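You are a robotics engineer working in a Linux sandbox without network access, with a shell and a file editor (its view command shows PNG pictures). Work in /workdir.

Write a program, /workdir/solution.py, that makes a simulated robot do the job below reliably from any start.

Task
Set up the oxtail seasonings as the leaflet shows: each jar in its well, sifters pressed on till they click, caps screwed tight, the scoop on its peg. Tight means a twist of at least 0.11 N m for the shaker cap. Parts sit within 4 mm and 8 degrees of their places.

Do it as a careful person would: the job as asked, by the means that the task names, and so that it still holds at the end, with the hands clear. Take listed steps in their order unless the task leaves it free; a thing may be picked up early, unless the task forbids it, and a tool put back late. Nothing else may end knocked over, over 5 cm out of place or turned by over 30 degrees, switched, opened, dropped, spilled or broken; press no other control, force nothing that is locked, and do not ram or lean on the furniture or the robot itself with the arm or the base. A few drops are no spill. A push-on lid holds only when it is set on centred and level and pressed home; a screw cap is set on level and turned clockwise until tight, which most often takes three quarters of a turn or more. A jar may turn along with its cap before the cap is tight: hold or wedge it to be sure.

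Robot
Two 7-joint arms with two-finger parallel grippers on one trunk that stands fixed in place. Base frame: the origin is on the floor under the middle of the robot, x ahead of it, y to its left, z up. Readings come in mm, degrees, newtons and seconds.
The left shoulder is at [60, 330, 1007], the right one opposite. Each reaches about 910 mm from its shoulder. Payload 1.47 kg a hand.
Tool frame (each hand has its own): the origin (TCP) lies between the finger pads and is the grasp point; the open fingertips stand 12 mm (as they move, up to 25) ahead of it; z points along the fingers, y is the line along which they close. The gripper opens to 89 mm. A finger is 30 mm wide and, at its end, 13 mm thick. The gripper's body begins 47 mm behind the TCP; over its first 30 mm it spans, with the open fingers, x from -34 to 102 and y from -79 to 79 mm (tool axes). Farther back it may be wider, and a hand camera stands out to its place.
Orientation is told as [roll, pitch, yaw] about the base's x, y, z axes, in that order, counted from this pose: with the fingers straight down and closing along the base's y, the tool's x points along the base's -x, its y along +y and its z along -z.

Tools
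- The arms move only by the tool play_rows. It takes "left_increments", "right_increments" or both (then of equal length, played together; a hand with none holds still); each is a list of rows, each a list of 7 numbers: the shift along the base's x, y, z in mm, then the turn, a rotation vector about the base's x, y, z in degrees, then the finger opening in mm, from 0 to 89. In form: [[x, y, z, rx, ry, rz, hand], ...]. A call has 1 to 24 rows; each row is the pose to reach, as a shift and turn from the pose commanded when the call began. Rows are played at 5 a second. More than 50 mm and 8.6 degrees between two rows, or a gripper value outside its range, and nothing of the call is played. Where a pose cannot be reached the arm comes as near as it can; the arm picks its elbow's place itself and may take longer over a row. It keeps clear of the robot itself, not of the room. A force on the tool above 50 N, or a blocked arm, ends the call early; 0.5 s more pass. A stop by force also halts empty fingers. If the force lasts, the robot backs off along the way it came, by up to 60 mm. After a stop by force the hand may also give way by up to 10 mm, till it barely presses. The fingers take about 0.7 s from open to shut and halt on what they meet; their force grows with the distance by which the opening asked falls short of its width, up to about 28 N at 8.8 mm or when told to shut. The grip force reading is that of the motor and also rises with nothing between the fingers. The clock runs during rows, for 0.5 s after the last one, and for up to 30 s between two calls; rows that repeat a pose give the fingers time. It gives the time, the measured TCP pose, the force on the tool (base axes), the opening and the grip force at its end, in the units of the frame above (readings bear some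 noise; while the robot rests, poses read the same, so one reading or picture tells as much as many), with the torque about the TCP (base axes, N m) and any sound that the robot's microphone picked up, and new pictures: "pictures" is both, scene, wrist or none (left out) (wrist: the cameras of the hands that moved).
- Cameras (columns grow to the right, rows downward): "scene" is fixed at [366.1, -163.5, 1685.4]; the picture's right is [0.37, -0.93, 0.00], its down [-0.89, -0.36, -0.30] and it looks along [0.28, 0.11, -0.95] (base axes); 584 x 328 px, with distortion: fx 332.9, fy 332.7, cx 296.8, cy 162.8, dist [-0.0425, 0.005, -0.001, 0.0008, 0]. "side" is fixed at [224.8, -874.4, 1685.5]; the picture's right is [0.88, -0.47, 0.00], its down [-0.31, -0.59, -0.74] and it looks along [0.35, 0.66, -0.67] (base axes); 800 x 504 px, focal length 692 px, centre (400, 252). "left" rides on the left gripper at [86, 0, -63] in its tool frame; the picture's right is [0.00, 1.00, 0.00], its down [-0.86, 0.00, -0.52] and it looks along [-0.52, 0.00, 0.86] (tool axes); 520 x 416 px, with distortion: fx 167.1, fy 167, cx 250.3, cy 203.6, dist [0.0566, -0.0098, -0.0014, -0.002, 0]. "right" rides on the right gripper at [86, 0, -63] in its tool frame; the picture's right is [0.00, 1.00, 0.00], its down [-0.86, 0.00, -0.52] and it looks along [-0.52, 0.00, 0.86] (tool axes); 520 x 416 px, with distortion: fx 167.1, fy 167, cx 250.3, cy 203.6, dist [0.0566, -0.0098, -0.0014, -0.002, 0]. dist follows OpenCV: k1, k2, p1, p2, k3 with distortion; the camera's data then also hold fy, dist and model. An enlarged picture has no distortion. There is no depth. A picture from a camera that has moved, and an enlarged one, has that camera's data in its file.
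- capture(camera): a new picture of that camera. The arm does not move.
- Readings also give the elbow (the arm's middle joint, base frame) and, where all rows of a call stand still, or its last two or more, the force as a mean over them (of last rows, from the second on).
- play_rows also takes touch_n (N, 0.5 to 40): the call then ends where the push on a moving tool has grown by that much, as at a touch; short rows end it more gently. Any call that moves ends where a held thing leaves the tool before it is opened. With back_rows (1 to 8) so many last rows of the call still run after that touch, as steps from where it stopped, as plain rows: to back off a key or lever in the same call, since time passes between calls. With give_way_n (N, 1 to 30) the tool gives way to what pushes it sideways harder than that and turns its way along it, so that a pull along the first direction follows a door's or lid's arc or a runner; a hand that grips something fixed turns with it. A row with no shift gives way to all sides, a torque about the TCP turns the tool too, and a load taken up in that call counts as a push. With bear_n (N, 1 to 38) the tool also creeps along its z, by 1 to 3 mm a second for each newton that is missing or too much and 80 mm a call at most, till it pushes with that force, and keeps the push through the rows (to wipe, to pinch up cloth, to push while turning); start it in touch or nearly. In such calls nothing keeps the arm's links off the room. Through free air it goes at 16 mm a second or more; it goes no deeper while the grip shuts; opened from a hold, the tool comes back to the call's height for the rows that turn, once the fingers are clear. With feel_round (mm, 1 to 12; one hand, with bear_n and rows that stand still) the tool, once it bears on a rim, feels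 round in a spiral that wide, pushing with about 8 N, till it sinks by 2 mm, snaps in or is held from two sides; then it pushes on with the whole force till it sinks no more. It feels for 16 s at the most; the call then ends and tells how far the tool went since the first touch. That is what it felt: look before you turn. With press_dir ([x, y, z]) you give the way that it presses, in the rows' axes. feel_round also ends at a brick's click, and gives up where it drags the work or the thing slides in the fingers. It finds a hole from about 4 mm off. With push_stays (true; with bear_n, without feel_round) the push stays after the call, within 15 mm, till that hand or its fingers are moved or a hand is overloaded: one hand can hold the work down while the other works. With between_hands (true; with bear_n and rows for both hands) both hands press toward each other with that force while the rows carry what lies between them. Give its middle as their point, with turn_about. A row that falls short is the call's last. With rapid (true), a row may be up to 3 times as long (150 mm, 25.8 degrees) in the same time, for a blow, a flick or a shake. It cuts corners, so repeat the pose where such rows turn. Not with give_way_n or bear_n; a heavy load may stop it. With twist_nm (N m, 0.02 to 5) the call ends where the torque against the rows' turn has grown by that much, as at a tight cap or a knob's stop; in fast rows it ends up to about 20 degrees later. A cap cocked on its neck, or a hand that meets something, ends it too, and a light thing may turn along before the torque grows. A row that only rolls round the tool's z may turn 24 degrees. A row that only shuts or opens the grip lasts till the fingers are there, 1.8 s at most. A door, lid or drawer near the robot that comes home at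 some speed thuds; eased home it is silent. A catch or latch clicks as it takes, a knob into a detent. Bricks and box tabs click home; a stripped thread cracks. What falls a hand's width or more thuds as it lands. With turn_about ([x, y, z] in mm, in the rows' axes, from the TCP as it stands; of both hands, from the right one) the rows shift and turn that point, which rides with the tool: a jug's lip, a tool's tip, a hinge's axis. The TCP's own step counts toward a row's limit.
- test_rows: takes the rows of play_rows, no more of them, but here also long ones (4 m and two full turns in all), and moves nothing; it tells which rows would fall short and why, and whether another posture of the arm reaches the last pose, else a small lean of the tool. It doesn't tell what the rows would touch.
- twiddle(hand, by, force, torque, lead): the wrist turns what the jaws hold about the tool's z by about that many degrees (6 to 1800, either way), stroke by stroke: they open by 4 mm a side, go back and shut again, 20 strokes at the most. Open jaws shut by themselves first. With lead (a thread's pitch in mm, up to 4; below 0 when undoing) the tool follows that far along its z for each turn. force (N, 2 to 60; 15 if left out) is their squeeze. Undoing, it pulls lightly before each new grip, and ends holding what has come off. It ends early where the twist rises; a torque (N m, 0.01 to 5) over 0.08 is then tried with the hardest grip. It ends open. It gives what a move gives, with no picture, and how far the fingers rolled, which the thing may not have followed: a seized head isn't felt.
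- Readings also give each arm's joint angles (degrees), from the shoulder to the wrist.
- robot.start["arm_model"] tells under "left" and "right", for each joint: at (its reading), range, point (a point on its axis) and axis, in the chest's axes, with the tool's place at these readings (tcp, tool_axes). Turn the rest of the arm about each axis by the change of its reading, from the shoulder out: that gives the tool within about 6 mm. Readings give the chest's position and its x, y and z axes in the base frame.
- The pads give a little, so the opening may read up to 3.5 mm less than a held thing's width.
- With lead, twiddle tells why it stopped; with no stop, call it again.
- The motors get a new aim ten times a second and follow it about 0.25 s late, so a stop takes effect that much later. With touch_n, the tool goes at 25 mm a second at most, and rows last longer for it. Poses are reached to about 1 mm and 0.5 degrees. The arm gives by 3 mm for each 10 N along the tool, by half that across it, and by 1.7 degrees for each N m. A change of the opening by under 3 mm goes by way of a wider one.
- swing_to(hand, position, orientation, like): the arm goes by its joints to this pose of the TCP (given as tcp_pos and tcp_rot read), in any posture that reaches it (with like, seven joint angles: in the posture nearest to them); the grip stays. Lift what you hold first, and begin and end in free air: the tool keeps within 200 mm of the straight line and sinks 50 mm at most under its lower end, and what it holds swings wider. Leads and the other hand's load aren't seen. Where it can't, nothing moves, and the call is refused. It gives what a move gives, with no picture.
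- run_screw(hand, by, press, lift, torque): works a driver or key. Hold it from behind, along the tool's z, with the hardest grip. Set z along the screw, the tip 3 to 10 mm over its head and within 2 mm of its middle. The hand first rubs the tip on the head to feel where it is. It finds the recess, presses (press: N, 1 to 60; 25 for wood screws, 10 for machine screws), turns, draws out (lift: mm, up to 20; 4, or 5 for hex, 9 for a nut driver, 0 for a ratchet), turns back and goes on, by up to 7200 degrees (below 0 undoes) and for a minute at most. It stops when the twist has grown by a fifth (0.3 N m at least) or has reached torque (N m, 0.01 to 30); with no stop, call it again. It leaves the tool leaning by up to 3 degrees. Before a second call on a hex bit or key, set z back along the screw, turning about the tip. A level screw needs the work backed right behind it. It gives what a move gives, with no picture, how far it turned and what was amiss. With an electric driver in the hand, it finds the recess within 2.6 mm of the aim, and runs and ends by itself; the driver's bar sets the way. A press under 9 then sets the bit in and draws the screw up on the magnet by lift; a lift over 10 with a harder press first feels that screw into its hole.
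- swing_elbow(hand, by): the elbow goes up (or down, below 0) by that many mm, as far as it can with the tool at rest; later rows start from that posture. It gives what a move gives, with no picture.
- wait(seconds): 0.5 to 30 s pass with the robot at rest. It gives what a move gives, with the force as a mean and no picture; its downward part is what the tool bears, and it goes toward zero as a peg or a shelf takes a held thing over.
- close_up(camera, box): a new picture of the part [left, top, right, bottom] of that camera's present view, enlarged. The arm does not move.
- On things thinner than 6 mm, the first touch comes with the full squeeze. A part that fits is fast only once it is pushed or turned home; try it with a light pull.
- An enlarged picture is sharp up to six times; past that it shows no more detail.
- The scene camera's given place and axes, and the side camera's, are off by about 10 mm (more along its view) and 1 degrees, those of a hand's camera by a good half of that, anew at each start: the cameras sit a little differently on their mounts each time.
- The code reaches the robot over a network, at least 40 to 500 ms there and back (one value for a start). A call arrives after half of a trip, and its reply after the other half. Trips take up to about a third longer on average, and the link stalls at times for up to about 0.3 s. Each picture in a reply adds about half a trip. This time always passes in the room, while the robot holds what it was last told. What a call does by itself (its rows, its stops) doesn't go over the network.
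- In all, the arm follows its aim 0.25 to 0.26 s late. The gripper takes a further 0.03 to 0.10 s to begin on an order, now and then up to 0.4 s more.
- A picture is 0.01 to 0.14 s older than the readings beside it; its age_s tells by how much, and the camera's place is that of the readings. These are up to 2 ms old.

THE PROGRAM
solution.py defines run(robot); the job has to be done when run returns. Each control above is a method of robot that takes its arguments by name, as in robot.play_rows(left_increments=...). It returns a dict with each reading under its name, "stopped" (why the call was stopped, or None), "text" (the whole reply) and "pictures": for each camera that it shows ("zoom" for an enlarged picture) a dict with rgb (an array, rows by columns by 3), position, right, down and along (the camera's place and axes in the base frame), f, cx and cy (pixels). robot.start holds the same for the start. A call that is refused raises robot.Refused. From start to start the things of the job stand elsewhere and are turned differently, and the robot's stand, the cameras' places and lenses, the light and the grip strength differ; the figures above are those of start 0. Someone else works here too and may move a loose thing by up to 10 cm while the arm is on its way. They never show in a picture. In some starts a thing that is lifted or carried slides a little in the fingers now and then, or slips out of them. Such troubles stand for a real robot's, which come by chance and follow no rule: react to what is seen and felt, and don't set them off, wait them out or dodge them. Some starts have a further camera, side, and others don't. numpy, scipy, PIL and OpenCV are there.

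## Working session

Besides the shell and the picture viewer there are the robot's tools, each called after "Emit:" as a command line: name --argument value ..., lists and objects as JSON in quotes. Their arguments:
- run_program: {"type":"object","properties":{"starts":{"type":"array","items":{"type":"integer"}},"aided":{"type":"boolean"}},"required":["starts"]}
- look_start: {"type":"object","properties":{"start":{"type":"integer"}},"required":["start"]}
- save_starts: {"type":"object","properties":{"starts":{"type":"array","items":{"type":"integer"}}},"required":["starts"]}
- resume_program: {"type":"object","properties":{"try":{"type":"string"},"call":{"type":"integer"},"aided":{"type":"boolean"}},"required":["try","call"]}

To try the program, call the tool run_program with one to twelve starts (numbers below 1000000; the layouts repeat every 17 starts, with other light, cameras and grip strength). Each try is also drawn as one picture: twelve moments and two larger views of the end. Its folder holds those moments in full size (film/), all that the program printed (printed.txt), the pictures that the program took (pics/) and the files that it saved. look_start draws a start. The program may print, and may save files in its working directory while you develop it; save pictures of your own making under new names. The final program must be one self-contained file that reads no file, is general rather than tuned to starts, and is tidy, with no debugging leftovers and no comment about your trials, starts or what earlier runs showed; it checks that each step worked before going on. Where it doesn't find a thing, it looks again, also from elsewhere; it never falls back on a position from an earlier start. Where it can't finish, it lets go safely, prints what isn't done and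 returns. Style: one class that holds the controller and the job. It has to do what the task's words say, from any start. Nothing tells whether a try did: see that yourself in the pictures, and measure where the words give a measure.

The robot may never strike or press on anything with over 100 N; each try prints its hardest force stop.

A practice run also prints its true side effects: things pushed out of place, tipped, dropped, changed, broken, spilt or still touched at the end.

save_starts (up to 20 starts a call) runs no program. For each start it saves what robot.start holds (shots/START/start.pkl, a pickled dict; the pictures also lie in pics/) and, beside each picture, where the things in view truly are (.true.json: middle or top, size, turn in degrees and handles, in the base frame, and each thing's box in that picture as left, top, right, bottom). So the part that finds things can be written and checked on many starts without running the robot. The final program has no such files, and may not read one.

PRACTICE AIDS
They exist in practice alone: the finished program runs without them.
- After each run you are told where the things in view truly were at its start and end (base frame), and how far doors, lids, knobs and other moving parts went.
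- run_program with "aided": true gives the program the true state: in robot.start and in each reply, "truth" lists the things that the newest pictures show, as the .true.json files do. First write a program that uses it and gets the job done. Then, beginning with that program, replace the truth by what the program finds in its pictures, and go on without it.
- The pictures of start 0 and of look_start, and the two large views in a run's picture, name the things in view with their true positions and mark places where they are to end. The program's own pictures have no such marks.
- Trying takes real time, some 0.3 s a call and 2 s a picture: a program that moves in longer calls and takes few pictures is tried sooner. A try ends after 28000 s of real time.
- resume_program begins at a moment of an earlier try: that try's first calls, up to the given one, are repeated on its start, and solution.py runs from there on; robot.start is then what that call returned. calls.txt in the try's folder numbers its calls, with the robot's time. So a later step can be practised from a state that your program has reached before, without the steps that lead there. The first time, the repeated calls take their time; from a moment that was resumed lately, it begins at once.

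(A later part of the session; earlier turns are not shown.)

```bash
cd /workdir; sed -n 1,440p src/z_job.py
```

```text
# ---------------------------------------------------------------- the job

KINDS = {'rack': 'rack', 'curry': 'jar', 'allspice': 'jar', 'first sifter': 'sifter', 'second sifter': 'sifter',
         'red': 'cap', 'green': 'cap', 'scoop': 'scoop'}
LOOK_OF = {name: name.split()[-1] for name in KINDS}
SEARCH_ORDER = ('red', 'green', 'curry', 'first sifter', 'second sifter', 'scoop', 'allspice')
CAP_OF = {'curry': 'red', 'allspice': 'green'}
STEPS = {'jar': 'the {} jar in its well', 'sifter': 'the sifter clicked on the {} jar',
         'cap': 'the cap tight on the {} jar', 'scoop': 'the scoop on its peg'}
SIFTER_SEAT, CAP_LOOSE, CAP_TIGHT = 94.8, 87.7, 83.8
# How far above its place a thing first meets what it goes into or onto.
ENTRY = {'jar': 28.5, 'sifter': 6.5, 'cap': 16.5, 'scoop': 17.0}
SCOOP_PLACE = upright((PEG[0], PEG[1] + HOLE_X, PLATE_TOP), -90)
LEAFLET_LEAN = 25.0
NOMINAL_TABLE = 740.0
TALLEST = JAR_HEIGHT + 20
GAPE = 16.0
HOOK_TILT = 15.0
DOWN = [0, 0, -1]
MEETING = (585, 0, 950)


class Job:
    def __init__(self, robot):
        self.robot = robot
        self.now = robot.start
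        self.shoulder = {hand: np.array(robot.start['arm_model'][hand]['point'][0]) + robot.start['chest position']
                         for hand in SIDES}
        self.opening = {hand: OPEN for hand in SIDES}
        self.bias = {camera: np.eye(4) for camera in robot.start['pictures']}
        self.aim = {hand: self.tool(hand) for hand in SIDES}
        self.lenses = robot.start['pictures']
        self.mount = {hand: inverse(self.tool(hand)) @ camera_pose(self.lenses[hand]) for hand in SIDES}
        self.correction = {camera: np.eye(4) for camera in self.lenses}
        self.gains = {camera: np.ones(3, np.float32) for camera in self.lenses}
        self.table = NOMINAL_TABLE
        self.things = {}
        self.placed = set()
        self.upset = set()
        self.leaflet = None
        self.gaps = np.full((len(MAP_X), len(MAP_Y)), 100.0)
        self.held = None
        self.in_hand = np.eye(4)
        self.sounds = ''
        self.undone = [STEPS[kind].format(jar) for kind in ('jar', 'sifter', 'cap') for jar in WELLS] + [STEPS['scoop']]

    # ------------------------------------------------------------ moving

    def tool(self, hand):
        pose = frame(self.now[hand + '_tcp_pos'])
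        pose[:3, :3] = Rotation.from_euler('xyz', self.now[hand + '_tcp_rot'], degrees=True).as_matrix()
        return self.bias[hand] @ pose @ FINGERS_DOWN

    def rows(self, hand, poses):
        aim, turn, rows = self.aim[hand], np.zeros(3), []
        for pose in poses:
            short = turn_between(aim, pose)
            turn = min((short, short - 360 * unit(short)), key=lambda way: np.linalg.norm(way - turn))
            rows.append([float(v) for v in (*(pose[:3, 3] - aim[:3, 3]), *turn, self.opening[hand])])
        return {hand + '_increments': rows}

    def play(self, hand, poses, trust=1.0, **options):
        """Plays poses as rows; False if stopped. Trust is how far the measured pose replaces the one aimed at."""
        self.now = self.robot.play_rows(**self.rows(hand, poses), **options)
        self.sounds += str(self.now.get('heard', ''))
        self.aim[hand] = blend(poses[-1], self.tool(hand), 1.0 if self.now['stopped'] else trust)
        return not self.now['stopped']

    def follow(self, hand, poses, trust=1.0, **options):
        for first in range(0, len(poses), 20):
            part = poses[first:first + 20]
            last = first + 20 >= len(poses)
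            if not self.play(hand, part + part[-1:] * (2 * last), trust * last, **options):
                return False
        return True

    def slide(self, hand, goal, stride=15.0, trust=0.8, **options):
        return self.follow(hand, steps(self.aim[hand], goal, stride), trust, **options)

    def set_fingers(self, hand, opening):
        self.opening[hand] = float(opening)
        self.play(hand, [self.aim[hand]] * 3, 0.0)

    def clicked(self):
        return 'snap' in self.sounds

    def closed_on(self, hand, width):
        return -4.5 < self.now[hand + '_width'] - width < 3.5

    def held_width(self):
        return width_at(KINDS[self.held], inverse(self.in_hand))

    def front(self):
        """How near to the robot a thing may lie and still be well on the table."""
        return self.things['rack'][0, 3] - 178

    def obstacles(self, *without):
        found = [(pose, LUMPS[KINDS[name]]) for name, pose in self.things.items() if name not in without]
        if self.leaflet is not None:
            found.append((self.leaflet @ frame(rotvec=(0, LEAFLET_LEAN, 0)), LUMPS['leaflet']))
        return found

    def spin_to(self, hand, goal):
        """The spin that brings the hand to the goal's heading without passing the last joint's stop."""
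        start, shoulder = self.aim[hand], self.shoulder[hand]
        rough = (SIDES[hand] * (twist(shoulder, goal) - self.now[hand + '_joint angles'][6] - 180)
                 + wrap(heading(goal[:3, 3] - shoulder) - heading(start[:3, 3] - shoulder)))
        return rough + wrap(tool_angles(goal)[0] - tool_angles(start)[0] - rough)

    def route(self, hand, goal):
        """The lowest way to the goal that keeps clear; an empty hand crosses above all that may have been moved."""
        start, spin = self.aim[hand], self.spin_to(hand, goal)
        lowest = max(start[2, 3], goal[2, 3])
        loaded = self.held and not self.opening[hand]
        if loaded:
            load = carry(self.in_hand, lump_skin(LUMPS[KINDS[self.held]]))
            points = np.concatenate([hand_skin(self.held_width()), load])
        else:
            points, lowest = hand_skin(self.opening[hand]), max(lowest, self.table + TALLEST + 30)
        obstacles = self.obstacles(self.held)
        ends = [(pose[:3, 3], clearance(carry(pose, points), obstacles)) for pose in (start, goal)]

        def sag(pose):
            body, drop = carry(pose, points), 0
            if at_cells(self.gaps, body[body[:, 2] < body[:, 2].min() + 40]).min() > 10:
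                while body[:, 2].min() - drop > self.table + 32 and clearance(body - (drop + 10) * Z, obstacles) > 25:
                    drop += 10
            return drop

        best = (-np.inf, None)
        detours = itertools.product((0, 25, 50, 80, 120, 170), (0, 60, 130, 190) if loaded else (0, 60, 130))
        for rise, back in sorted(detours, key=lambda detour: (5 if loaded else 1) * detour[0] + detour[1]):
            path = arch(self.shoulder[hand], start, goal, spin, lowest + rise, back,
                        *((25.0, sag, self.front() + 45) if loaded else (35.0,)))
            spare = np.inf
            for pose in (pose for a, b in zip([start] + path, path) for pose in steps(a, b, 12.0)):
                wanted = min(20.0, *(room - 3 + 0.25 * np.linalg.norm(pose[:3, 3] - end) for end, room in ends))
                spare = min(spare, clearance(carry(pose, points), obstacles) - wanted,
                            wrist_room(self.shoulder[hand], pose, obstacles))
                if spare < best[0]:
                    break
            if spare >= 0:
                return path
            best = max(best, (spare, path), key=lambda item: item[0])
        return best[1]

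    def arrived(self, hand, goal):
        return distance(self.tool(hand), goal) < 12 and np.linalg.norm(turn_between(self.tool(hand), goal)) < 5

    def open_route(self, hand, goal):
        """The way to the goal, or None if the arm cannot follow it from its present posture."""
        path = self.route(hand, goal)
        stride = max(3, len(path) // 24 + 1)
        test = self.robot.test_rows(**self.rows(hand, path[::-stride][::-1]))
        return None if hand + ' hand would fall short' in test else path

    def travel(self, hand, goal):
        """Goes to the goal through free air; False if the hand did not get there."""
        path = self.open_route(hand, goal)
        if path is None:
            self.park(hand)
            path = self.open_route(hand, goal)
        return path is not None and self.follow(hand, path) and self.arrived(hand, goal)

    def swivel(self, hand):
        return abs(self.now[hand + '_joint angles'][2])

    def park(self, *hands):
        """Takes hands out of the way and brings their elbows back up."""
        for hand in hands:
            position, spin = (320, 500 * SIDES[hand], 1060), 60 * SIDES[hand]
            goal = tool_pose(position, spin)
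            if not self.arrived(hand, goal):
                path = self.open_route(hand, goal) or self.route(hand, tool_pose(
                    (min(self.aim[hand][0, 3], 600), self.aim[hand][1, 3], 1060), *tool_angles(self.aim[hand])))
                self.follow(hand, path)
            if self.swivel(hand) > 40 or not self.arrived(hand, goal):
                with contextlib.suppress(self.robot.Refused):
                    self.now = self.robot.swing_to(hand=hand, position=position, orientation=(0, 0, spin),
                                                   like=(-33, -33, 0, 125, 0, 87, twist(self.shoulder[hand], goal) - 180))
                    self.aim[hand] = self.tool(hand)

    def call_up(self, hand):
        """Readies one hand for work and keeps the other out of its way."""
        self.park(*(other for other in SIDES if other != hand or self.swivel(hand) > 60))

    def back_off(self, hand):
        self.slide(hand, self.aim[hand] @ shift(z=-60), trust=1.0)

    # ------------------------------------------------------------ seeing

    def eye(self, camera):
        told = self.tool(camera) @ self.mount[camera] if camera in SIDES else camera_pose(self.lenses[camera])
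        return told @ self.correction[camera]

    def look(self, camera, centre=None, radius=0.0):
        """A new view from a camera; enlarged to a ball in the room if one is given."""
        if centre is None:
            picture = self.robot.capture(camera=camera)['pictures'][camera]
        else:
            part = picture_part(self.lenses[camera], carry(inverse(self.eye(camera)), centre), radius)
            picture = self.robot.close_up(camera=camera, box=part)['pictures']['zoom']
        told = self.bias[camera] @ camera_pose(picture)
        view = make_view(picture, told @ self.correction[camera], gains=self.gains[camera])
        if camera in SIDES:
            view['tool'] = told @ inverse(self.mount[camera])
            view['screens'].append((view['tool'], finger_boxes(self.now[camera + '_width'])))
        return view

    def look_at(self, camera, name, pose, margin):
        """An enlarged view of a thing, in which the other things count as screens."""
        boxes = np.array(bounds(LUMPS[KINDS[name]]))
        low, high = boxes[:, 0].min(0), boxes[:, 1].max(0)
        view = self.look(camera, carry(pose, (low + high) / 2), (high - low).max() / 2 + margin)
        view['screens'] += [(other, [box(*part) for part in bounds(LUMPS[KINDS[key]], -1.0)])
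                            for key, other in self.things.items()
                            if key != name and KINDS[key] in ('rack', 'jar')
                            and (key == 'rack' or np.linalg.norm(other[:2, 3] - pose[:2, 3]) > 30)
                            and not (key == 'rack' and pose[2, 3] > self.table + 3)]
        return view

    def examine(self, camera, name, guess, reach, swing, lift=1e-3):
        """The pose of a thing that lies near a guess, or None."""
        view = self.look_at(camera, name, guess, reach + 8)
        pose, share = fit_standing(view, KINDS[name], guess, reach, swing, lift)
        return pose if share > ENOUGH_EDGES and has_hue(view, LOOK_OF[name], pose) else None

    def inspect(self, name, eye, point):
        """The pose of a thing that lies any way up and at any height on the line from an eye to a point, or None."""
        kind, hand = KINDS[name], 'left' if point[1] > 0 else 'right'
        top = 116 if np.linalg.norm(point[:2] - self.things['rack'][:2, 3]) < 150 else 56
        lowest, step, reach = {'jar': (22, 6.0, 42), 'scoop': (4, 4.0, 12)}.get(kind, (4, 4.0, 8))
        ray = point + np.outer(self.table + np.arange(lowest, top, step) - point[2], (eye - point) / (eye - point)[2])
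        self.call_up(hand)
        self.opening[hand] = OPEN
        views = []
        for turn, pitch in ((70, 0), (160, -10), (250, 0)):
            self.travel(hand, self.lookout(hand, ray.mean(0), turn, pitch, 170 - top / 4))
            views.append(self.look(hand, ray.mean(0), top / 2 + (40 if reach == 8 else 85)))
            views[-1]['screens'] += [(self.things[jar], bounds(LUMPS['jar'], -3.0)[:1])
                                     for jar in WELLS if jar in self.things]
        middles = (ray[:, None] + grid(step, reach, reach, 0)).reshape(-1, 3)
        pose, share = fit_fallen(views, kind, middles, step, self.table)
        new = all(distance(pose, other) > 20 for key, other in self.things.items() if KINDS[key] == kind)
        coloured = sum(has_hue(view, LOOK_OF[name], pose) for view in views) > 1
        return pose if share > ENOUGH_EDGES + 0.1 and coloured and new else None

    def lookout(self, hand, centre, turn, pitch, away):
        """A hand pose above everything from which its camera sees the centre."""
        shoulder = self.shoulder[hand]
        pose = tool_pose(centre, heading(centre - shoulder) + SIDES[hand] * turn, pitch) @ shift(-10, 0, -away)
        pose = within_reach(shoulder, pose)
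        while clearance(carry(pose, hand_skin(OPEN)), self.obstacles()) < 35 and pose[0, 3] > 400:
            pose = shift(-15, 0, 5) @ pose
        return pose

    def calibrate_hand(self, hand):
        """Finds how a hand's camera really sits from views of the rack; gives the rack's pose, or None."""
        model, views, seen = MODELS['rack'], [], []
        self.opening[hand] = OPEN
        for turn, pitch, away in ((40, 25, 190), (95, 0, 150), (190, -32, 170), (255, -5, 210), (150, -8, 150)):
            rack = seen[-1] if seen else self.things['rack']
            self.travel(hand, self.lookout(hand, carry(self.things['rack'], 20 * Z), turn, pitch, away))
            view = self.look(hand, carry(rack, 20 * Z), 120)
            seeds = search(view, model, [upright(rack[:3, 3], heading(rack[:3, 0]))], grid(3.0, 39, 39, 15), 2.2)
            pose, share = polish([view], model, seeds, (5, 5, 5, 1, 1, 2))[0]
            if share > ENOUGH_EDGES:
                views.append(view)
                seen.append(pose)
        if len(views) < 3:
            return None

        def arrange(values):
            return [(dict(view, pose=view['pose'] @ frame(values[:3], values[3:6])), upright(values[6:9], values[9]))
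                    for view in views]

        def mismatch(values):
            corners = np.array(list(itertools.product((-60, 60), (-80, 80), [20])))
            return np.concatenate([(carry(moved['pose'] @ inverse(view['pose']) @ pose, corners)
                                    - carry(rack, corners)).ravel()
                                   for view, pose, (moved, rack) in zip(views, seen, arrange(values))]
                                  + [(values - start) / spread])

        start = np.r_[np.zeros(6), seen[0][:2, 3], self.table, heading(seen[0][:3, 0])]
        spread = np.array([8, 8, 8, 1, 1, 1, 30, 30, 5, 3.0])
        values, shares = refine(model, arrange, least_squares(mismatch, start, loss='soft_l1').x, spread,
                                (2.0, 1.2, 0.8, 0.8))
        self.correction[hand] = self.correction[hand] @ frame(values[:3], values[3:6])
        self.gains[hand] *= colour_gains(views, seen[0])
        return upright(values[6:9], values[9]) if np.median(shares) > ENOUGH_EDGES else None

    def get_bearings(self):
        """Finds the rack and the leaflet, and corrects each camera's place by the rack."""
        self.park(*SIDES)
        overview = self.look('scene')
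        self.leaflet = find_leaflet(overview, self.table)
        for guess in spot(overview, 'rack', self.table, lambda points: points[..., 0] > 850):
            view = self.look('scene', carry(guess, 20 * Z), 140)
            seen, share = fit_standing(view, 'rack', guess, 18, 7.5, 20)
            if share > ENOUGH_EDGES:
                break
        else:
            return False
        self.gains['scene'] *= colour_gains([view], seen)
        self.things['rack'] = upright((*seen[:2, 3], self.table), heading(seen[:3, 0]))
        racks = {}
        for hand in SIDES:
            racks[hand] = self.calibrate_hand(hand)
            self.park(hand)
            if racks[hand] is None:
                return False
            self.things['rack'] = racks[hand]
        rack = self.things['rack'] = blend(*racks.values(), 0.5)
        for hand in SIDES:
            self.bias[hand] = frame(rack[:3, 3] - racks[hand][:3, 3])
            self.aim[hand] = self.tool(hand)
        self.table = rack[2, 3]
        self.correction['scene'] = inverse(view['pose']) @ rack @ inverse(seen) @ view['pose']
        overview['pose'] = self.eye('scene')
        self.leaflet = find_leaflet(overview, self.table)
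        return True

    def find(self, camera, inspected):
        """Looks over the table with a camera for the missing things.

        Those that may have fallen are inspected; inspected lists the places where that was in vain.
        """
        overview = self.look(camera)
        eye = overview['pose'][:3, 3]

        def barred(points, name):
            mask = points[..., 0] < self.front()
            for other, pose in self.things.items():
                if LOOK_OF[name] not in self.upset or KINDS[other] == KINDS[name]:
                    mask |= hidden(eye, eye + (points - eye) * 1.6, pose, bounds(LUMPS[KINDS[other]], -2.0))
            if self.leaflet is not None:
                behind = carry(inverse(self.leaflet), points)
                mask |= (behind[..., 0] > 0) & (np.abs(behind[..., 1]) < 240)
            return mask

        for name in sorted(self.missing(), key=lambda name: LOOK_OF[name] in self.upset):
            look = LOOK_OF[name]
            guesses = spot(overview, look, self.table, functools.partial(barred, name=name))
            if look in self.upset:
                guesses = [guess for guess in guesses
                           if all(distance(guess, other) > 20 for key, other in inspected if key == look)][:2]
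            for guess in guesses:
                if look in self.upset:
                    pose = self.inspect(name, eye, carry(guess, LOOKS[look][2] * Z))
                else:
                    pose = self.examine(camera, name, guess, *((24, 45) if KINDS[name] == 'jar' else (12, 10)))
                if pose is not None:
                    self.things[name] = pose
                    break
                if look in self.upset:
                    inspected.append((look, guess))
        return overview

    def survey(self):
        """Finds all loose things anew; True if none is missing."""
        self.things = {name: pose for name, pose in self.things.items() if name == 'rack' or name in self.placed}
        for _ in range(3):
            self.park(*SIDES)
            inspected = []
            overview = self.find('scene', inspected)
            for (hand, side), aside in itertools.product(SIDES.items(), (0, 220)):
                if self.missing():
                    self.call_up(hand)
                    self.opening[hand] = OPEN
                    centre = carry(self.things['rack'], (0, side * aside, 0))
                    self.travel(hand, self.lookout(hand, centre, 160, -22, 260))
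                    self.find(hand, inspected)
            self.gaps = clutter_gaps(overview, self.table, self.obstacles())
            if not self.missing():
                return True
            self.upset |= {LOOK_OF[name] for name in self.missing()}
        return False

    def forget(self, name):
        """Notes that a thing has to be found anew and may lie any way up."""
        self.things.pop(name, None)
        self.upset.add(LOOK_OF[name])

    def missing(self):
        return [name for name in SEARCH_ORDER if name not in self.things]

    def measure_held(self, hand):
        """Sees how the held thing lies in the fingers; False if it cannot be made out."""
        view = self.look_at(hand, self.held, self.tool(hand) @ self.in_hand, 16)
        in_hand, share = fit_held(view, KINDS[self.held], self.in_hand)
        if share > ENOUGH_EDGES:
            self.in_hand = in_hand
        return share > ENOUGH_EDGES

    # ------------------------------------------------------------ choosing a grip

    def strain(self, hand, poses, opening, obstacles):
        """How awkward these tool poses are; infinite if one is out of reach or too near something."""
        cost = awkwardness(self.shoulder[hand], poses) if poses[0][2, 2] < -0.55 else np.inf
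        if cost == np.inf:
            return cost
        points = np.concatenate([carry(pose, hand_skin(opening)) for pose in poses])
        room = min(clearance(points, obstacles, 20.0), carry(poses[0], BODY_SKIN)[:, 2].min() - self.table,
                   wrist_room(self.shoulder[hand], poses[0], obstacles))
        clutter = at_cells(self.gaps, points[points[:, 2] < self.table + 50]).min(initial=12)
        return cost + 60 / room + 12 - clutter if room >= 2 else np.inf

    def stance(self, hand, name, poses, grip, rise, *without):
        """The least awkward of a thing's poses for a hand that has this grip on it, with its strain."""
        obstacles, width, options = self.obstacles(name, *without), width_at(KINDS[name], grip), []
        for pose in poses:
            tool = pose @ grip
            strain = self.strain(hand, [tool, shift(z=rise) @ tool, tool @ shift(z=-30), tool @ shift(z=-60)],
                                 width + GAPE, obstacles)
            grounded = (strain < np.inf and tilt_of(pose) > 7 and name != self.held
                        and clearance(carry(tool, hand_skin(width)), [(self.things['rack'], FLOORS)]) < -1)
            options.append((np.inf if grounded else strain, pose))
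        return min(options, key=lambda option: option[0])

    def plan(self, name, places=None, *without):
        """The cost of the best way to take a thing, to one of the places if given; and its hand, grip and poses."""
        kind, best = KINDS[name], (np.inf, None)
        for pitch, hand in itertools.product(PITCHES, SIDES):
            for cost, grip in grips(kind, pitch) if places else makeshift_grips(kind, pitch, tilt_of(self.things[name])):
                cost += abs(pitch) / 3
                if cost + 6 < best[0]:
                    taking, source = self.stance(hand, name, alike(kind, self.things[name]), grip, 25)
                    if cost + taking + 3 < best[0]:
                        leaving, place = (self.stance(hand, name, places, grip, ENTRY[kind] + 20, *without)
                                          if places else (3, None))
                        best = min(best, (cost + taking + leaving, (hand, grip, source, place)), key=lambda o: o[0])
        return best

    def places(self, name, jar=None):
        """The poses in which a thing may be brought to its place."""
        kind, rack = KINDS[name], self.things['rack']
        if kind == 'scoop':
            return [rack @ SCOOP_PLACE @ frame(rotvec=roll * X) for roll in (0, 3, -3, 6, -6)]
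```

```bash
cd /workdir; sed -n 441,883p src/z_job.py
```

```text
        if kind == 'jar':
            return alike(kind, rack @ shift(*WELLS[name], PLATE_TOP))
        return alike(kind, self.things[jar] @ shift(z=SIFTER_SEAT if kind == 'sifter' else CAP_LOOSE))

    def cargo(self, jar):
        """A jar and what sits on it."""
        if jar is None:
            return []
        return [name for name in self.placed if np.linalg.norm(self.things[name][:2, 3] - self.things[jar][:2, 3]) < 15]

    def free_place(self, hand, lie=np.eye(4), shunned=()):
        """A roomy spot of bare table where the hand can put the held thing, lying as given; None if there is none."""
        rack, points = self.things['rack'], lump_skin(LUMPS[KINDS[self.held]])
        obstacles = self.obstacles() + [(rack @ shift(*well, PLATE_TOP), LUMPS['jar']) for well in WELLS.values()]
        lie, spots = shift(z=-carry(lie, points)[:, 2].min()) @ lie, []
        for x, y, yaw in itertools.product(range(540, 700, 20), range(-300, 401, 20), range(0, 360, 30)):
            pose = upright((x, y, self.table), yaw) @ lie
            body = carry(pose, points)
            if body[:, 0].min() > self.front() and all(distance(pose, other) > 30 for other in shunned):
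                room = min(clearance(body, obstacles, 50.0), 1.5 * at_cells(self.gaps, body).min())
                if room > 12:
                    spots.append((0.08 * abs(y - rack[1, 3]) + 0.08 * abs(x - 590) - room, pose))
        best = (np.inf, None)
        for cost, pose in sorted(spots, key=lambda spot: spot[0]):
            if cost + 3 < best[0]:
                strain, _ = self.stance(hand, self.held, [pose], inverse(self.in_hand), 25)
                best = min(best, (cost + strain, pose), key=lambda option: option[0])
        return best[1]

    def meetings(self, giver):
        """Poses in the air for the held thing, each with a grip that the other hand can then take; the best first."""
        kind, taker, held = KINDS[self.held], OTHER[giver], inverse(self.in_hand)
        giving = [(held, [lump(*part) for part in finger_boxes(self.held_width()) + BODY + CAMERA_BODY])]
        options = []
        for pitch, turn, over in itertools.product((0, -15, 15), alike(kind, np.eye(4)), (False, True)):
            for cost, grip in grips(kind, pitch):
                cost, grip = (cost + 60, turned_over(kind, turn) @ grip) if over else (cost, turn @ grip)
                room = min(clearance(carry(grip @ shift(z=-back), hand_skin(WIDTHS[kind] + GAPE)), giving, 12.0)
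                           for back in (0, 20, 40, 60))
                if room < 3:
                    continue
                facing = Rotation.align_vectors([SIDES[taker] * Y], [held[:3, 2] - grip[:3, 2]])[0]
                for roll in range(0, 360, 15):
                    pose = frame(MEETING, roll * Y) @ frame(rotvec=facing.as_rotvec(degrees=True)) @ shift(z=-MIDDLE[kind])
                    tools = {giver: pose @ held, taker: pose @ grip}
                    effort = sum(awkwardness(self.shoulder[hand], [tool]) + 20 * tool[2, 2]
                                 + abs(twist(self.shoulder[hand], tool) - 180) ** 2 / 2000 for hand, tool in tools.items())
                    if effort < np.inf and all(tool[2, 2] < 0.2 for tool in tools.values()):
                        options.append((cost + abs(pitch) / 3 + 30 / room + effort, pose, grip))
        return [option[1:] for option in sorted(options, key=lambda option: option[0])]

    # ------------------------------------------------------------ taking and leaving

    def take(self, name, hand, grip, source):
        """Picks a thing up. If that fails, the thing's pose is either corrected or forgotten."""
        kind = KINDS[name]
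        self.call_up(hand)
        self.opening[hand] = width_at(kind, grip) + GAPE
        above = within_reach(self.shoulder[hand], shift(z=70 if kind != 'jar' else 45) @ source @ grip @ shift(z=-45))
        swing = 30 if kind == 'jar' else 8
        seen = self.examine(hand, name, source, 14, swing) if self.travel(hand, above) else None
        if seen is not None and self.stance(hand, name, [seen], grip, 25)[0] == np.inf:
            self.things[name] = seen
            return False
        if seen is not None:
            near = self.slide(hand, seen @ grip @ shift(z=-62 if kind == 'jar' else -48), touch_n=4)
            seen = self.examine(hand, name, seen, 5, 3) if near else None
        del self.things[name]
        if seen is None or not self.grasp(name, hand, grip, seen):
            return False
        self.slide(hand, shift(z=25) @ self.aim[hand], 9.0)
        return self.still_holds(hand)

    def grasp(self, name, hand, grip, seen):
        """Moves in on a thing from near by and shuts the fingers on it; backs off if they do not find it."""
        width, goal = width_at(KINDS[name], grip), seen @ grip
        if self.slide(hand, goal @ shift(z=-20), touch_n=4) and self.slide(hand, goal @ shift(z=-4.5), touch_n=4):
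            self.slide(hand, goal, trust=0.4, touch_n=4)
            self.set_fingers(hand, 0)
        if not self.closed_on(hand, width):
            self.forget(name)
            self.set_fingers(hand, width + GAPE)
            self.back_off(hand)
            return False
        self.held, self.in_hand = name, inverse(self.tool(hand)) @ seen
        self.in_hand[1, 3] = inverse(grip)[1, 3]
        self.in_hand[:3, :3] = inverse(squared(grip))[:3, :3]
        return True

    def hand_over(self, giver):
        """Passes a thing that is held the wrong way up to the other hand; gives the hand that then has it."""
        name, taker, width = self.held, OTHER[giver], self.held_width()
        model = MODELS[KINDS[name]]
        self.opening[taker] = WIDTHS[KINDS[name]] + GAPE
        for pose, grip in self.meetings(giver)[:12:4]:
            goals = {giver: self.holding_at(pose), taker: pose @ grip @ shift(z=-60)}
            ready = {hand: hanging(shift(y=120 * SIDES[hand]) @ goal) for hand, goal in goals.items()}
            met = (all(self.travel(hand, ready[hand]) for hand in goals) and self.still_holds(giver)
                   and all(self.slide(hand, goals[hand], 25.0) and self.arrived(hand, goals[hand]) for hand in goals))
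            passed = False
            if self.still_holds(giver) and met:
                pose = self.tool(giver) @ self.in_hand
                view = self.look_at(taker, name, pose, 22)
                view['screens'] = [view['screens'][0], (self.tool(giver), finger_boxes(width))]
                seeds = search(view, model, [pose], grid(2.0, 12, 12, 12), 1.5)
                seen, share = polish([view], model, seeds, (3, 3, 3, 2, 2, 2))[0]
                passed = self.grasp(name, taker, grip, seen if share > ENOUGH_EDGES else pose)
            if passed:
                self.set_fingers(giver, width + GAPE)
                self.back_off(giver)
            for hand in (giver, taker) if passed else (taker, giver):
                if self.aim[hand][2, 2] > -0.99 and self.aim[hand][2, 3] > MEETING[2] - 80:
                    self.slide(hand, ready[hand], 25.0)
            if passed or not self.held:
                break
        holder = taker if self.held and not self.opening[taker] else giver
        self.park(OTHER[holder])
        return holder

    def still_holds(self, hand):
        if self.held and self.now[hand + '_width'] < 5:
            self.forget(self.held)
            self.held = None
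            self.slide(hand, shift(z=40) @ self.aim[hand], trust=1.0)
        return self.held is not None

    def holding_at(self, pose):
        """The tool pose that brings the held thing to this pose."""
        return pose @ inverse(self.in_hand)

    def height_over(self, hand, place):
        return (self.tool(hand) @ self.in_hand)[2, 3] - place[2, 3]

    def overhang(self, place):
        """How far the fingertips stand out below the held thing when it lies as at this place."""
        thing = carry(place, lump_skin(LUMPS[KINDS[self.held]]))
        return max(0.0, thing[:, 2].min() - carry(self.holding_at(place), hand_skin(self.held_width()))[:, 2].min())

    def can_reach(self, hand, place):
        """Whether the arm can bring the held thing to a place, as it now lies in the fingers."""
        shoulder, goal = self.shoulder[hand], self.holding_at(place)
        return (stretch(shoulder, goal) < STRETCH + 6 and goal[2, 2] < -0.5
                and wrist_room(shoulder, goal, self.obstacles()) > -2)

    def hover(self, hand, place, height):
        """Holds the thing steady at a height over a place, having seen how it lies in the fingers."""
        goal = within_reach(self.shoulder[hand], self.holding_at(shift(z=height + 22) @ place))
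        there = self.travel(hand, goal)
        if not (self.still_holds(hand) and there):
            return False
        self.measure_held(hand)
        if not self.can_reach(hand, place):
            return False
        for rise in (12, 5, 0):
            goal = self.holding_at(shift(z=height + rise) @ place)
            if not (self.slide(hand, goal, touch_n=3) and self.still_holds(hand)):
                return False
        return self.arrived(hand, goal)

    def sink(self, hand, place, push):
        """Lowers the held thing toward a place until it touches; gives how far short it stays."""
        self.slide(hand, self.holding_at(shift(z=-7) @ place), 4.0, touch_n=push)
        return self.height_over(hand, place)

    def feel_in(self, hand, force):
        """Feels round for the way in and pushes home, then takes the push off again."""
        self.play(hand, [self.aim[hand]] * 3, bear_n=force, feel_round=5, press_dir=DOWN)
        if self.now[hand + '_force'][2] > 2:
            self.play(hand, [shift(z=min(self.now[hand + '_force'][2] / 1.6, 15)) @ self.aim[hand]] * 3)

    def let_go(self, hand):
        self.set_fingers(hand, self.held_width() + GAPE - 4)
        self.held = None
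        self.back_off(hand)

    def confirm(self, hand, name, place):
        """Notes where a thing now is; True if a picture shows it within 3 mm and 5 degrees of its place."""
        place = self.things[name] = upright(place[:3, 3], heading(place[:3, 0]))
        seen = None
        for turn in (None, 130, 200):
            if turn is None or self.travel(hand, self.lookout(hand, carry(place, 20 * Z), turn, -12, 160)):
                pose = self.examine(hand, name, place, 6, 6)
                if pose is not None:
                    seen = self.things[name] = pose
                    if distance(seen, place) < 3 and np.linalg.norm(turn_between(seen, place)) < 5:
                        return True
        if seen is None:
            self.forget(name)
        return False

    def set_down(self, hand):
        """Stands the held thing on a free spot of the table, or failing that lays it there as it is held."""
        name, tried = self.held, []
        for pitch in (None, None, None, np.clip(tool_angles(self.aim[hand])[1], -40, 20), 0, 0):
            lie = np.eye(4) if pitch is None else tool_pose((0, 0, 0), 0, pitch) @ self.in_hand
            place = self.free_place(hand, upright(-lie[:3, 3]) @ lie, tried) if self.still_holds(hand) else None
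            if place is None:
                continue
            tried.append(place)
            if (self.hover(hand, place, 6 + self.overhang(place)) and self.sink(hand, place, 3) < 4 + self.overhang(place)
                    and self.still_holds(hand)):
                self.let_go(hand)
                if pitch is None:
                    self.confirm(hand, name, place)
                else:
                    self.forget(name)
        if self.held:
            self.lay_down(hand)

    def lay_down(self, hand):
        """Lowers the held thing straight down until it rests on something, and lets go."""
        name = self.held
        self.slide(hand, shift(z=self.table - self.aim[hand][2, 3]) @ self.aim[hand], touch_n=3)
        if self.still_holds(hand):
            self.let_go(hand)
            self.forget(name)

    def put_aside(self, name):
        """Stands a thing on a free spot from which it can be taken better."""
        _, plan = self.plan(name)
        if plan is None:
            return False
        hand, grip, source, _ = plan
        if self.take(name, hand, grip, source):
            for _ in range(2):
                if self.held and self.free_place(hand) is None:
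                    hand = self.hand_over(hand)
            self.set_down(hand)
        return True

    # ------------------------------------------------------------ the steps
    # Each seat_ method begins with the thing held just over its place and tells whether it went home.

    def seat_jar(self, hand, place):
        if self.sink(hand, place, 6) > 4 and self.still_holds(hand):
            self.feel_in(hand, 8)
        return self.height_over(hand, place) < 8

    def seat_sifter(self, hand, place):
        self.sink(hand, place, 3)
        if not self.clicked() and self.still_holds(hand):
            self.feel_in(hand, 20)
        return self.clicked() or distance(self.tool(hand) @ self.in_hand, place) < 3.5

    def seat_cap(self, hand, place):
        """Hooks the tilted cap's low edge over the sifter, which draws the jar's neck in line, then levels it."""
        low_side = unit((self.shoulder[hand] - place[:3, 3]) * (1, 1, 0))

        def at(aside, tilt, height):
            foot = place[:3, 3] + aside * low_side + (ENTRY['cap'] + height) * Z
            return self.holding_at(frame(foot, tilt * np.cross(Z, low_side)) @ frame(-place[:3, 3]) @ place)

        way = [at(6, HOOK_TILT, 1.5), at(-3.5, HOOK_TILT, 1.5), at(-3.5, 0, -5), at(0, 0, -8)]
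        hooked = (self.slide(hand, at(6, HOOK_TILT, 14)) and self.slide(hand, at(6, HOOK_TILT, 7), touch_n=3)
                  and self.follow(hand, [pose for a, b in zip([self.aim[hand]] + way, way)
                                         for pose in steps(a, b, 2.0, 2.0)], 0.0, touch_n=4))
        return hooked and self.height_over(hand, place) < ENTRY['cap'] - 4 and self.sink(hand, place, 4) < 8

    def seat_scoop(self, hand, place):
        """Lowers the scoop over its peg. Where it meets the peg's top or a rib, it circles under a light push."""
        short = self.sink(hand, place, 3)
        for _ in range(3):
            if not 3.8 < short < ENTRY['scoop'] + 1 or not self.still_holds(hand):
                break
            middle = self.holding_at(shift(z=short) @ place)
            circles = [shift(*(1.2 + k / 9) * upright((0, 0, 0), 45 * k)[:2, 0]) @ middle for k in range(20)]
            self.play(hand, circles + [middle] * 2, bear_n=2, press_dir=DOWN)
            if self.height_over(hand, place) < short - 2:
                self.play(hand, [self.aim[hand]] * 10, bear_n=3, press_dir=DOWN, give_way_n=1.5)
            before, short = short, self.height_over(hand, place)
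            if before < 8:
                break
        return short < 8

    def seat(self, hand, place):
        """Brings the held thing home, lifting it and looking anew where it meets an edge."""
        kind = KINDS[self.held]
        method = dict(jar=self.seat_jar, sifter=self.seat_sifter, cap=self.seat_cap, scoop=self.seat_scoop)[kind]
        self.sounds = ''
        for nudge in ((0, 0), (0, 0), (0, 1.2), (0, -1.2), (1.2, 0), (-1.2, 0)):
            if not self.can_reach(hand, place) or kind == 'sifter' and self.overhang(place) > 2:
                break
            aimed = shift(*nudge) @ place
            home = self.hover(hand, aimed, ENTRY[kind] + (14 if kind == 'cap' else 4)) and method(hand, aimed)
            if not self.still_holds(hand):
                return False
            if home:
                self.let_go(hand)
                return True
            self.slide(hand, shift(z=ENTRY[kind] + 12 - min(self.height_over(hand, place), ENTRY[kind]))
                       @ self.aim[hand], 6.0)
        name = self.held
        self.set_down(hand)
        self.forget(name)
        return False

    def put(self, name, jar=None):
        """Takes a thing to its place, trying again from wherever it ends up."""
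        for _ in range(8):
            if self.missing() and not self.survey():
                return False
            _, plan = self.plan(name, self.places(name, jar), *self.cargo(jar))
            if plan is None:
                if not self.put_aside(name):
                    return False
                continue
            hand, grip, source, place = plan
            if not (self.take(name, hand, grip, source) and self.seat(hand, place)):
                continue
            if not self.confirm(hand, name, place):
                if not self.clicked():
                    continue
                self.things[name] = place
            self.placed.add(name)
            return True
        return False

    def press_on(self, sifter):
        """Presses a sifter that sits on its neck with the shut fingertips, unless it has clicked already."""
        if self.clicked():
            return True
        top = self.things[sifter] @ shift(z=SIFTER_HEIGHT)
        options = [(abs(pitch) / 3 + strain, hand, pose @ grip)
                   for hand, pitch in itertools.product(SIDES, PITCHES) for grip in [low_grip(0, pitch, 0, 0)]
                   for strain, pose in [self.stance(hand, sifter, alike('sifter', top), grip, 25, *self.placed)]]
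        cost, hand, touching = min(options, key=lambda option: option[0])
        self.call_up(hand)
        self.opening[hand] = 0.0
        if cost == np.inf or not self.travel(hand, shift(z=25) @ touching):
            return False
        self.slide(hand, shift(z=10) @ touching)
        self.slide(hand, shift(z=-5) @ touching, 3.0, touch_n=3)
        for force in (15, 30):
            if not self.clicked():
                self.play(hand, [self.aim[hand]] * 10, bear_n=force, press_dir=DOWN)
        self.slide(hand, shift(z=60) @ touching)
        self.slide(hand, shift(z=70) @ touching)
        return self.clicked()

    def strokes(self, cap):
        """The hand, the grip and the spins of the best clockwise stroke on a cap."""
        best, obstacles = (-np.inf, None), self.obstacles(*self.cargo(cap))
        for hand, pitch in itertools.product(SIDES, (0, -5, -10, -15, -20, -25)):
            grip, centre = grips('cap', pitch)[0][1], self.things[cap][:3, 3]
            middle = heading(centre - self.shoulder[hand]) + 180
            spins = [middle]
            while len(spins) < 21 and all(self.strain(hand, [upright(centre, spin) @ grip], 46 + GAPE, obstacles) < 14
                                          for spin in (spins[0] + 6, spins[-1] - 6)):
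                spins = [spins[0] + 6] + spins + [spins[-1] - 6]
            merit = len(spins) - abs(pitch) / 8 + 2 * (self.aim[hand][0, 3] > 400)
            if len(spins) > 4 and merit > best[0]:
                best = (merit, (hand, grip, spins))
        return best[1]

    def screw_tight(self, cap):
        """Turns a cap that sits on its neck, stroke by stroke, until it twice refuses to go on."""
        plan = self.strokes(cap)
        if plan is None:
            return False
        hand, grip, spins = plan
        centre = self.things[cap][:3, 3]

        def at(spin, sunk):
            return upright(centre - sunk * Z, spin) @ grip

        self.call_up(hand)
        self.opening[hand] = WIDTHS['cap'] + GAPE - 2
        if not (self.travel(hand, at(spins[0], 0) @ shift(z=-50)) and self.slide(hand, at(spins[0], 0) @ shift(z=-25))
                and self.slide(hand, at(spins[0], 0), touch_n=4)):
            return False
        turned, refusals = 0.0, 0
        while turned < 1100 and refusals < 2:
            self.set_fingers(hand, 0)
            if not self.closed_on(hand, WIDTHS['cap']):
                break
            way = spins[1:] if not refusals else np.arange(spins[0] - 2, spins[0] - 41, -2)
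            free = self.follow(hand, [at(spin, 1.5 + (spins[0] - spin) / 120) for spin in way], 0.0, twist_nm=0.25)
            stroke = (spins[0] - tool_angles(self.tool(hand))[0] + 20) % 360 - 20
            turned += stroke
            refusals = 0 if free else refusals + 1
            self.set_fingers(hand, WIDTHS['cap'] + GAPE - 2)
            if refusals < 2:
                self.follow(hand, [at(spin, 0) for spin in spins[::-1] if spin > spins[0] - stroke] or [at(spins[0], 0)])
        self.set_fingers(hand, WIDTHS['cap'] + GAPE - 2)
        self.back_off(hand)
        seen = self.examine(hand, cap, shift(z=CAP_TIGHT - CAP_LOOSE) @ self.things[cap], 6, 0, 3.0)
        if seen is not None:
            self.things[cap] = seen
        return refusals == 2 and turned > 200 and seen is not None

    def clear_the_way(self):
        """Moves forward those things that no hand could take once the jars stand in the rack; gives the jars' order."""
        def blocked(name, jars):
            loose = dict(self.things)
            self.things.update({jar: self.places(jar)[0] for jar in jars})
            cost = self.plan(name)[0]
            self.things = loose
            return cost

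        for name in SEARCH_ORDER:
            if KINDS[name] != 'jar' and name in self.things and blocked(name, WELLS) > blocked(name, ()) + 12:
                self.put_aside(name)
        if self.missing():
            self.survey()
        return min(itertools.permutations(WELLS), key=lambda jars: blocked(jars[0], ()) + blocked(jars[1], jars[:1]))

    def work(self):
        """Does the steps in their order and ticks each off; stops at one that fails."""
        if not (self.get_bearings() and self.survey()):
            return
        for jar in self.clear_the_way():
            if not self.put(jar):
                return
            self.undone.remove(STEPS['jar'].format(jar))
        for jar in WELLS:
            sifter = min((name for name in KINDS if KINDS[name] == 'sifter' and name not in self.placed),
                         key=lambda name: self.plan(name, self.places(name, jar), jar)[0] if name in self.things else 0)
            if not (self.put(sifter, jar) and self.press_on(sifter)):
                return
            self.undone.remove(STEPS['sifter'].format(jar))
        for jar, cap in CAP_OF.items():
            if not (self.put(cap, jar) and self.screw_tight(cap)):
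                return
            self.undone.remove(STEPS['cap'].format(jar))
        if self.put('scoop'):
            self.undone.remove(STEPS['scoop'])

    def run(self):
        try:
            self.work()
        except self.robot.Refused as refusal:
            print('The robot refused a call:', refusal)
        for hand in SIDES:
            if self.held and not self.opening[hand]:
                self.lay_down(hand)
        self.park(*SIDES)
        if self.undone and self.missing():
            print('Not found:', ', '.join(self.missing()))
        print('Not done: ' + '; '.join(self.undone) if self.undone else 'All steps are done.')


def run(robot):
    Job(robot).run()
```

```bash
cd /workdir; cat dev/aid.py; cat dev/sum.py; ls runs | tail -5; python3 dev/sum.py 035 146 141 138
```

```text
import copy, pickle, time, traceback
STATES = {}
CUT = [800, 1900]
LOG = open('log.txt', 'w')
PICS = []
def log(*a):
    print(' '.join(map(str, a)).replace(', ', ','), file=LOG, flush=True)
def r1(v): return (np.round(np.asarray(v, float), 1) + 0.0).tolist()
TRUE = {'square curry jar': 'jar', 'square allspice jar': 'jar', 'sifter': 'sifter', 'shaker cap': 'cap', 'measuring scoop': 'scoop'}
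MID = {'jar': 50.3, 'sifter': 4.4, 'cap': 11.4, 'scoop': 9}
def off(truth, name, pose):
    """estimate minus truth"""
    if pose is None or not truth: return ''
    k = KINDS[name]; c = carry(pose, MID[k] * Z)
    T = [t for t in truth if TRUE.get(t['name']) == k]
    if not T: return 'no truth'
    t = min(T, key=lambda t: np.linalg.norm(c - t['centre']))
    return f"off{r1(c - t['centre'])} yaw{wrap(heading(pose[:3,0]) - t['yaw'], MODELS[k]['period'] or 1e-3):.0f} tilt{tilt_of(pose):.0f}/{t['tilt']}"
class Spy:
    def __init__(self, robot): self.r = robot; self.start = robot.start; self.Refused = robot.Refused; self.truth = robot.start.get('truth'); self.n = 0
    def __getattr__(self, k):
        def call(**a):
            try: out = getattr(self.r, k)(**a)
            except self.Refused as e: log('  ! REFUSED', k, e); raise
            if k == 'swing_to': log('  ! swing', a['hand'], out[a['hand'] + '_joint angles'], out['stopped'])
            if k == 'test_rows' and 'every row is in reach' not in out: log('  ! test', out['text'][:200].split('\n')[0])
            self.truth = out.get('truth'); self.n += 1
            if self.n > CUT[0] or out.get("time", 0) > CUT[1]: raise RuntimeError('practice cut off')
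            return out
        return call
def save(): pickle.dump(PICS, open('pics.pkl', 'wb')); pickle.dump(STATES, open('states.pkl', 'wb'))
def resumed(robot, number, state=None):
    spy = Spy(robot); now = robot.start
    spy.start = pickle.load(open(f'/workdir/shots/{number}/start.pkl', 'rb'))
    job = Aid(spy); job.now = now; job.aim = {h: job.tool(h) for h in SIDES}
    job.__dict__.update(state or {})
    return job
def true_of(truth, name, near):
    return min((t for t in truth if TRUE.get(t['name']) == KINDS[name]), key=lambda t: np.linalg.norm(near - np.array(t['centre'])))
_fit, _polish = fit_standing, polish
LAST = {}
def polish(*a, **k):
    out = _polish(*a, **k); LAST['pose'], LAST['share'] = out[0]; return out
_fallen, _held = fit_fallen, fit_held
def fit_held(*a):
    out = _held(*a); LAST['held'] = out[1]; return out
def fit_fallen(views, kind, *a):
    pose, share = _fallen(views, kind, *a)
    PICS[-1].update(fit=pose, name={'jar': 'curry', 'cap': 'red'}.get(kind, kind))
    log(f'  p{len(PICS) - 1} fallen', kind, f'{share:.2f}', r1(carry(pose, MIDDLE[kind] * Z)), f'tilt {tilt_of(pose):.0f}', off(PICS[-1]['truth'], PICS[-1]['name'].replace('sifter', 'first sifter'), pose))
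    return pose, share
def short(v):
    if isinstance(v, np.ndarray) and v.shape == (4, 4): return str(np.round(v[:3, 3]).astype(int).tolist())
    if isinstance(v, (str, int, float, bool, np.bool_, type(None))): return str(v)
    return '.'
def traced(name):
    def method(self, *a, **k):
        log(f'>{name}', *map(short, a), f"@{getattr(self.robot, 'n', 0)}")
        STATES[(name, getattr(self.robot, 'n', 0))] = copy.deepcopy(({k: v for k, v in self.__dict__.items() if k not in ('robot', 'now', 'lenses', 'gaps')}, a))
        STATES[(name, getattr(self.robot, 'n', 0))][0]['gaps'] = self.gaps
        out = getattr(super(Aid, self), name)(*a, **k)
        if (isinstance(out, (bool, np.bool_)) and not out) or name in ('calibrate_hand', 'screw_tight'): log(f'<{name}', short(out))
        return out
    return method
class Aid(Job):
    def play(self, hand, poses, trust=1.0, **options):
        ok = super().play(hand, poses, trust, **options)
        n = self.now; t = self.tool(hand); goal = poses[-1]
        err = np.r_[t[:3,3]-goal[:3,3], np.linalg.norm(turn_between(goal,t))]
        flag = not ok or n.get('heard') or options.keys() - {'touch_n'} or np.linalg.norm(err) > 6 or np.linalg.norm(n[hand + '_force']) > 4.5
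        log('  !' if flag else '  .', f"{n['time']:.0f}s #{self.robot.n} {hand[0]} n{len(poses)} {options or ''} at{r1(t[:3,3])} a{np.round(tool_angles(t)).astype(int).tolist()} e{r1(err)} F{r1(n.get(hand+'_mean force', n[hand+'_force']))} T{n[hand+'_torque']} w{n[hand+'_width']} j{np.round(n[hand+'_joint angles'][:3]).astype(int).tolist()}",
            (n['stopped'] or '').split('): ')[-1][:40], *[f'{k[-12:]}={v}' for k, v in n.items() if k not in self.robot.start and k not in ('stopped', 'text') and 'allow a turn' not in k and 'mean force' not in k and 'stopped' not in k and k != 'truth'])
        return ok
    def look(self, camera, centre=None, radius=0.0):
        v = super().look(camera, centre, radius)
        PICS.append(dict(camera=camera, things=dict(self.things), held=self.held, in_hand=self.in_hand, truth=self.robot.truth, time=self.now['time'], radius=radius,
                         pic=dict(jpg=cv2.imencode('.jpg', v['rgb'].clip(0, 255).astype(np.uint8), [1, 95, cv2.IMWRITE_JPEG_SAMPLING_FACTOR, cv2.IMWRITE_JPEG_SAMPLING_FACTOR_444])[1]), **{k: v[k] for k in v if k in ('pose', 'f', 'centre', 'tool', 'screens')}))
        return v
    def examine(self, camera, name, guess, *a):
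        pose = super().examine(camera, name, guess, *a)
        PICS[-1].update(name=name, guess=guess, args=a, fit=LAST['pose'], share=LAST['share'], ok=pose is not None)
        log(f'  p{len(PICS) - 1} examine', camera, name, f"{LAST['share']:.2f}", 'moved', r1((LAST['pose'] - guess)[:3, 3]), off(self.robot.truth, name, LAST['pose']), '' if pose is not None else 'REJECTED')
        return pose
    def meetings(self, giver):
        out = super().meetings(giver)
        log('  meetings', len(out), [(r1((p @ inverse(self.in_hand))[:3, 2]), r1((p @ g)[:3, 2]), round(twist(self.shoulder[giver], p @ inverse(self.in_hand))), round(twist(self.shoulder[OTHER[giver]], p @ g))) for p, g in out[:1]])
        return out
    def measure_held(self, hand):
        before = self.in_hand
        out = super().measure_held(hand); tool = PICS[-1]['tool']
        PICS[-1].update(name=self.held, fit=tool @ self.in_hand, guess=tool @ before)
        log(f'  p{len(PICS) - 1} held', out, f"{LAST['held']:.2f}", r1((self.in_hand - before)[:3, 3]), f'{np.linalg.norm(turn_between(before, self.in_hand)):.0f}', 'prior', off(self.robot.truth, self.held, tool @ before), 'now', off(self.robot.truth, self.held, tool @ self.in_hand))
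        return out
    def take(self, name, hand, grip, source):
        log('>take', name, hand, np.round(tool_angles(source @ grip)).tolist(), r1(grip[:3, 3]), f'@{self.robot.n}')
        out = super().take(name, hand, grip, source)
        if not out: log('<take False')
        return out
    def calibrate_hand(self, hand):
        out = super().calibrate_hand(hand); c = self.correction[hand]
        log('calibrated', hand, r1(c[:3, 3]), np.round(turn_between(np.eye(4), c), 2).tolist(), None if out is None else (r1(out[:3, 3]), round(heading(out[:3, 0]), 2)))
        return out
for _n in ('hand_over', 'inspect', 'grasp', 'put', 'put_aside', 'survey', 'screw_tight', 'confirm', 'feel_in', 'seat', 'set_down', 'press_on', 'hover', 'seat_cap', 'seat_jar', 'seat_sifter', 'seat_scoop'): setattr(Aid, _n, traced(_n))
def run(robot):
    try: Aid(Spy(robot)).run()
    finally: save()
"""sum.py RUN [starts]: one line per try, and its unusual events"""
import glob,re,sys
for d in sorted(glob.glob(f'/workdir/runs/{sys.argv[1]}_start*'),key=lambda d:int(d.split('start')[-1])):
    n=d.split('start')[-1]
    if sys.argv[2:] and n not in sys.argv[2:]: continue
    L=open(d+'/log.txt').read().split('\n'); print('==',n,open(d+'/printed.txt').read().strip()[-150:])
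    cur='';out=[]
    for l in L:
        m=re.match(r'>(put|screw_tight|put_aside) (.*) @(\d+)',l)
        if m: cur=f'{m[2]}@{m[3]}'
        ev=None
        if l.startswith('<') and 'True' not in l: ev=l
        elif l.startswith(('>survey','>put_aside','>set_down','>feel_in')) and cur: ev=' '.join(l.split()[:1])
        elif l.startswith('>put_aside'): ev=l
        elif 'REJECTED' in l: ev=' '.join(l.split()[i] for i in (0,2,3))+' '+re.search(r' (\d\.\d\d) ',l)[1]+' REJ'
        elif 'left the tool' in l: ev='LEFT '+l.split()[2]
        elif 'REFUSED' in l or '! test' in l or 'the arm can' in l: ev=l.strip()[:20]+'..'+l[l.find('(row'):][:70]
        elif '! swing' in l: ev='swing'
        elif ' held ' in l and 'prior' in l and 'free' not in l:
            m=re.search(r'held (\w+) (\S+) (\S+) (\d+)',l)
            if m[1]=='False' or max(map(abs,eval(m[3])))>2.9 or int(m[4])>3: ev=f'{l.split()[0]} held {m[2]} {m[3]} {m[4]}'
        elif l.startswith('DROP') or l.startswith('>hand_over'): ev=l
        elif 'heard=' in l and 'heard=snap' not in l: ev='HEARD '+l[l.find('heard='):][:30]
        if ev: out.append((cur,ev))
    last=None;s=''
    for c,e in out:
        s+=(f'\n  [{c}] ' if c!=last else '; ')+e; last=c
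    print('\n'.join(x[:420] for x in s[1:].replace('swing; ','').replace('; swing','').split('\n') if not x.endswith('] swing') and not x.endswith('] >feel_in')))
035_start143
035_start144
035_start145
035_start146
035_start147
== 138 All steps are done.
  [allspice@76] p26 held 0.85 [-0.3,-0.8,18.2] 1; >feel_in
  [second sifter curry@99] p29 right second 0.00 REJ; <take False; >survey; >feel_in; <seat_sifter False; >feel_in
== 141 All steps are done.
  [] p19 scene allspice 0.38 REJ
  [allspice@53] p23 held 0.69 [6.3,0.3,5.1] 6; >feel_in
  [second sifter allspice@116] >feel_in; <seat_sifter False; p36 held 0.94 [1.1,0.1,-0.7] 5; >feel_in
  [scoop@265] >put_aside; >set_down
== 146 All steps are done.
  [allspice@74] p24 left allspice 0.50 REJ; <take False; >survey
```

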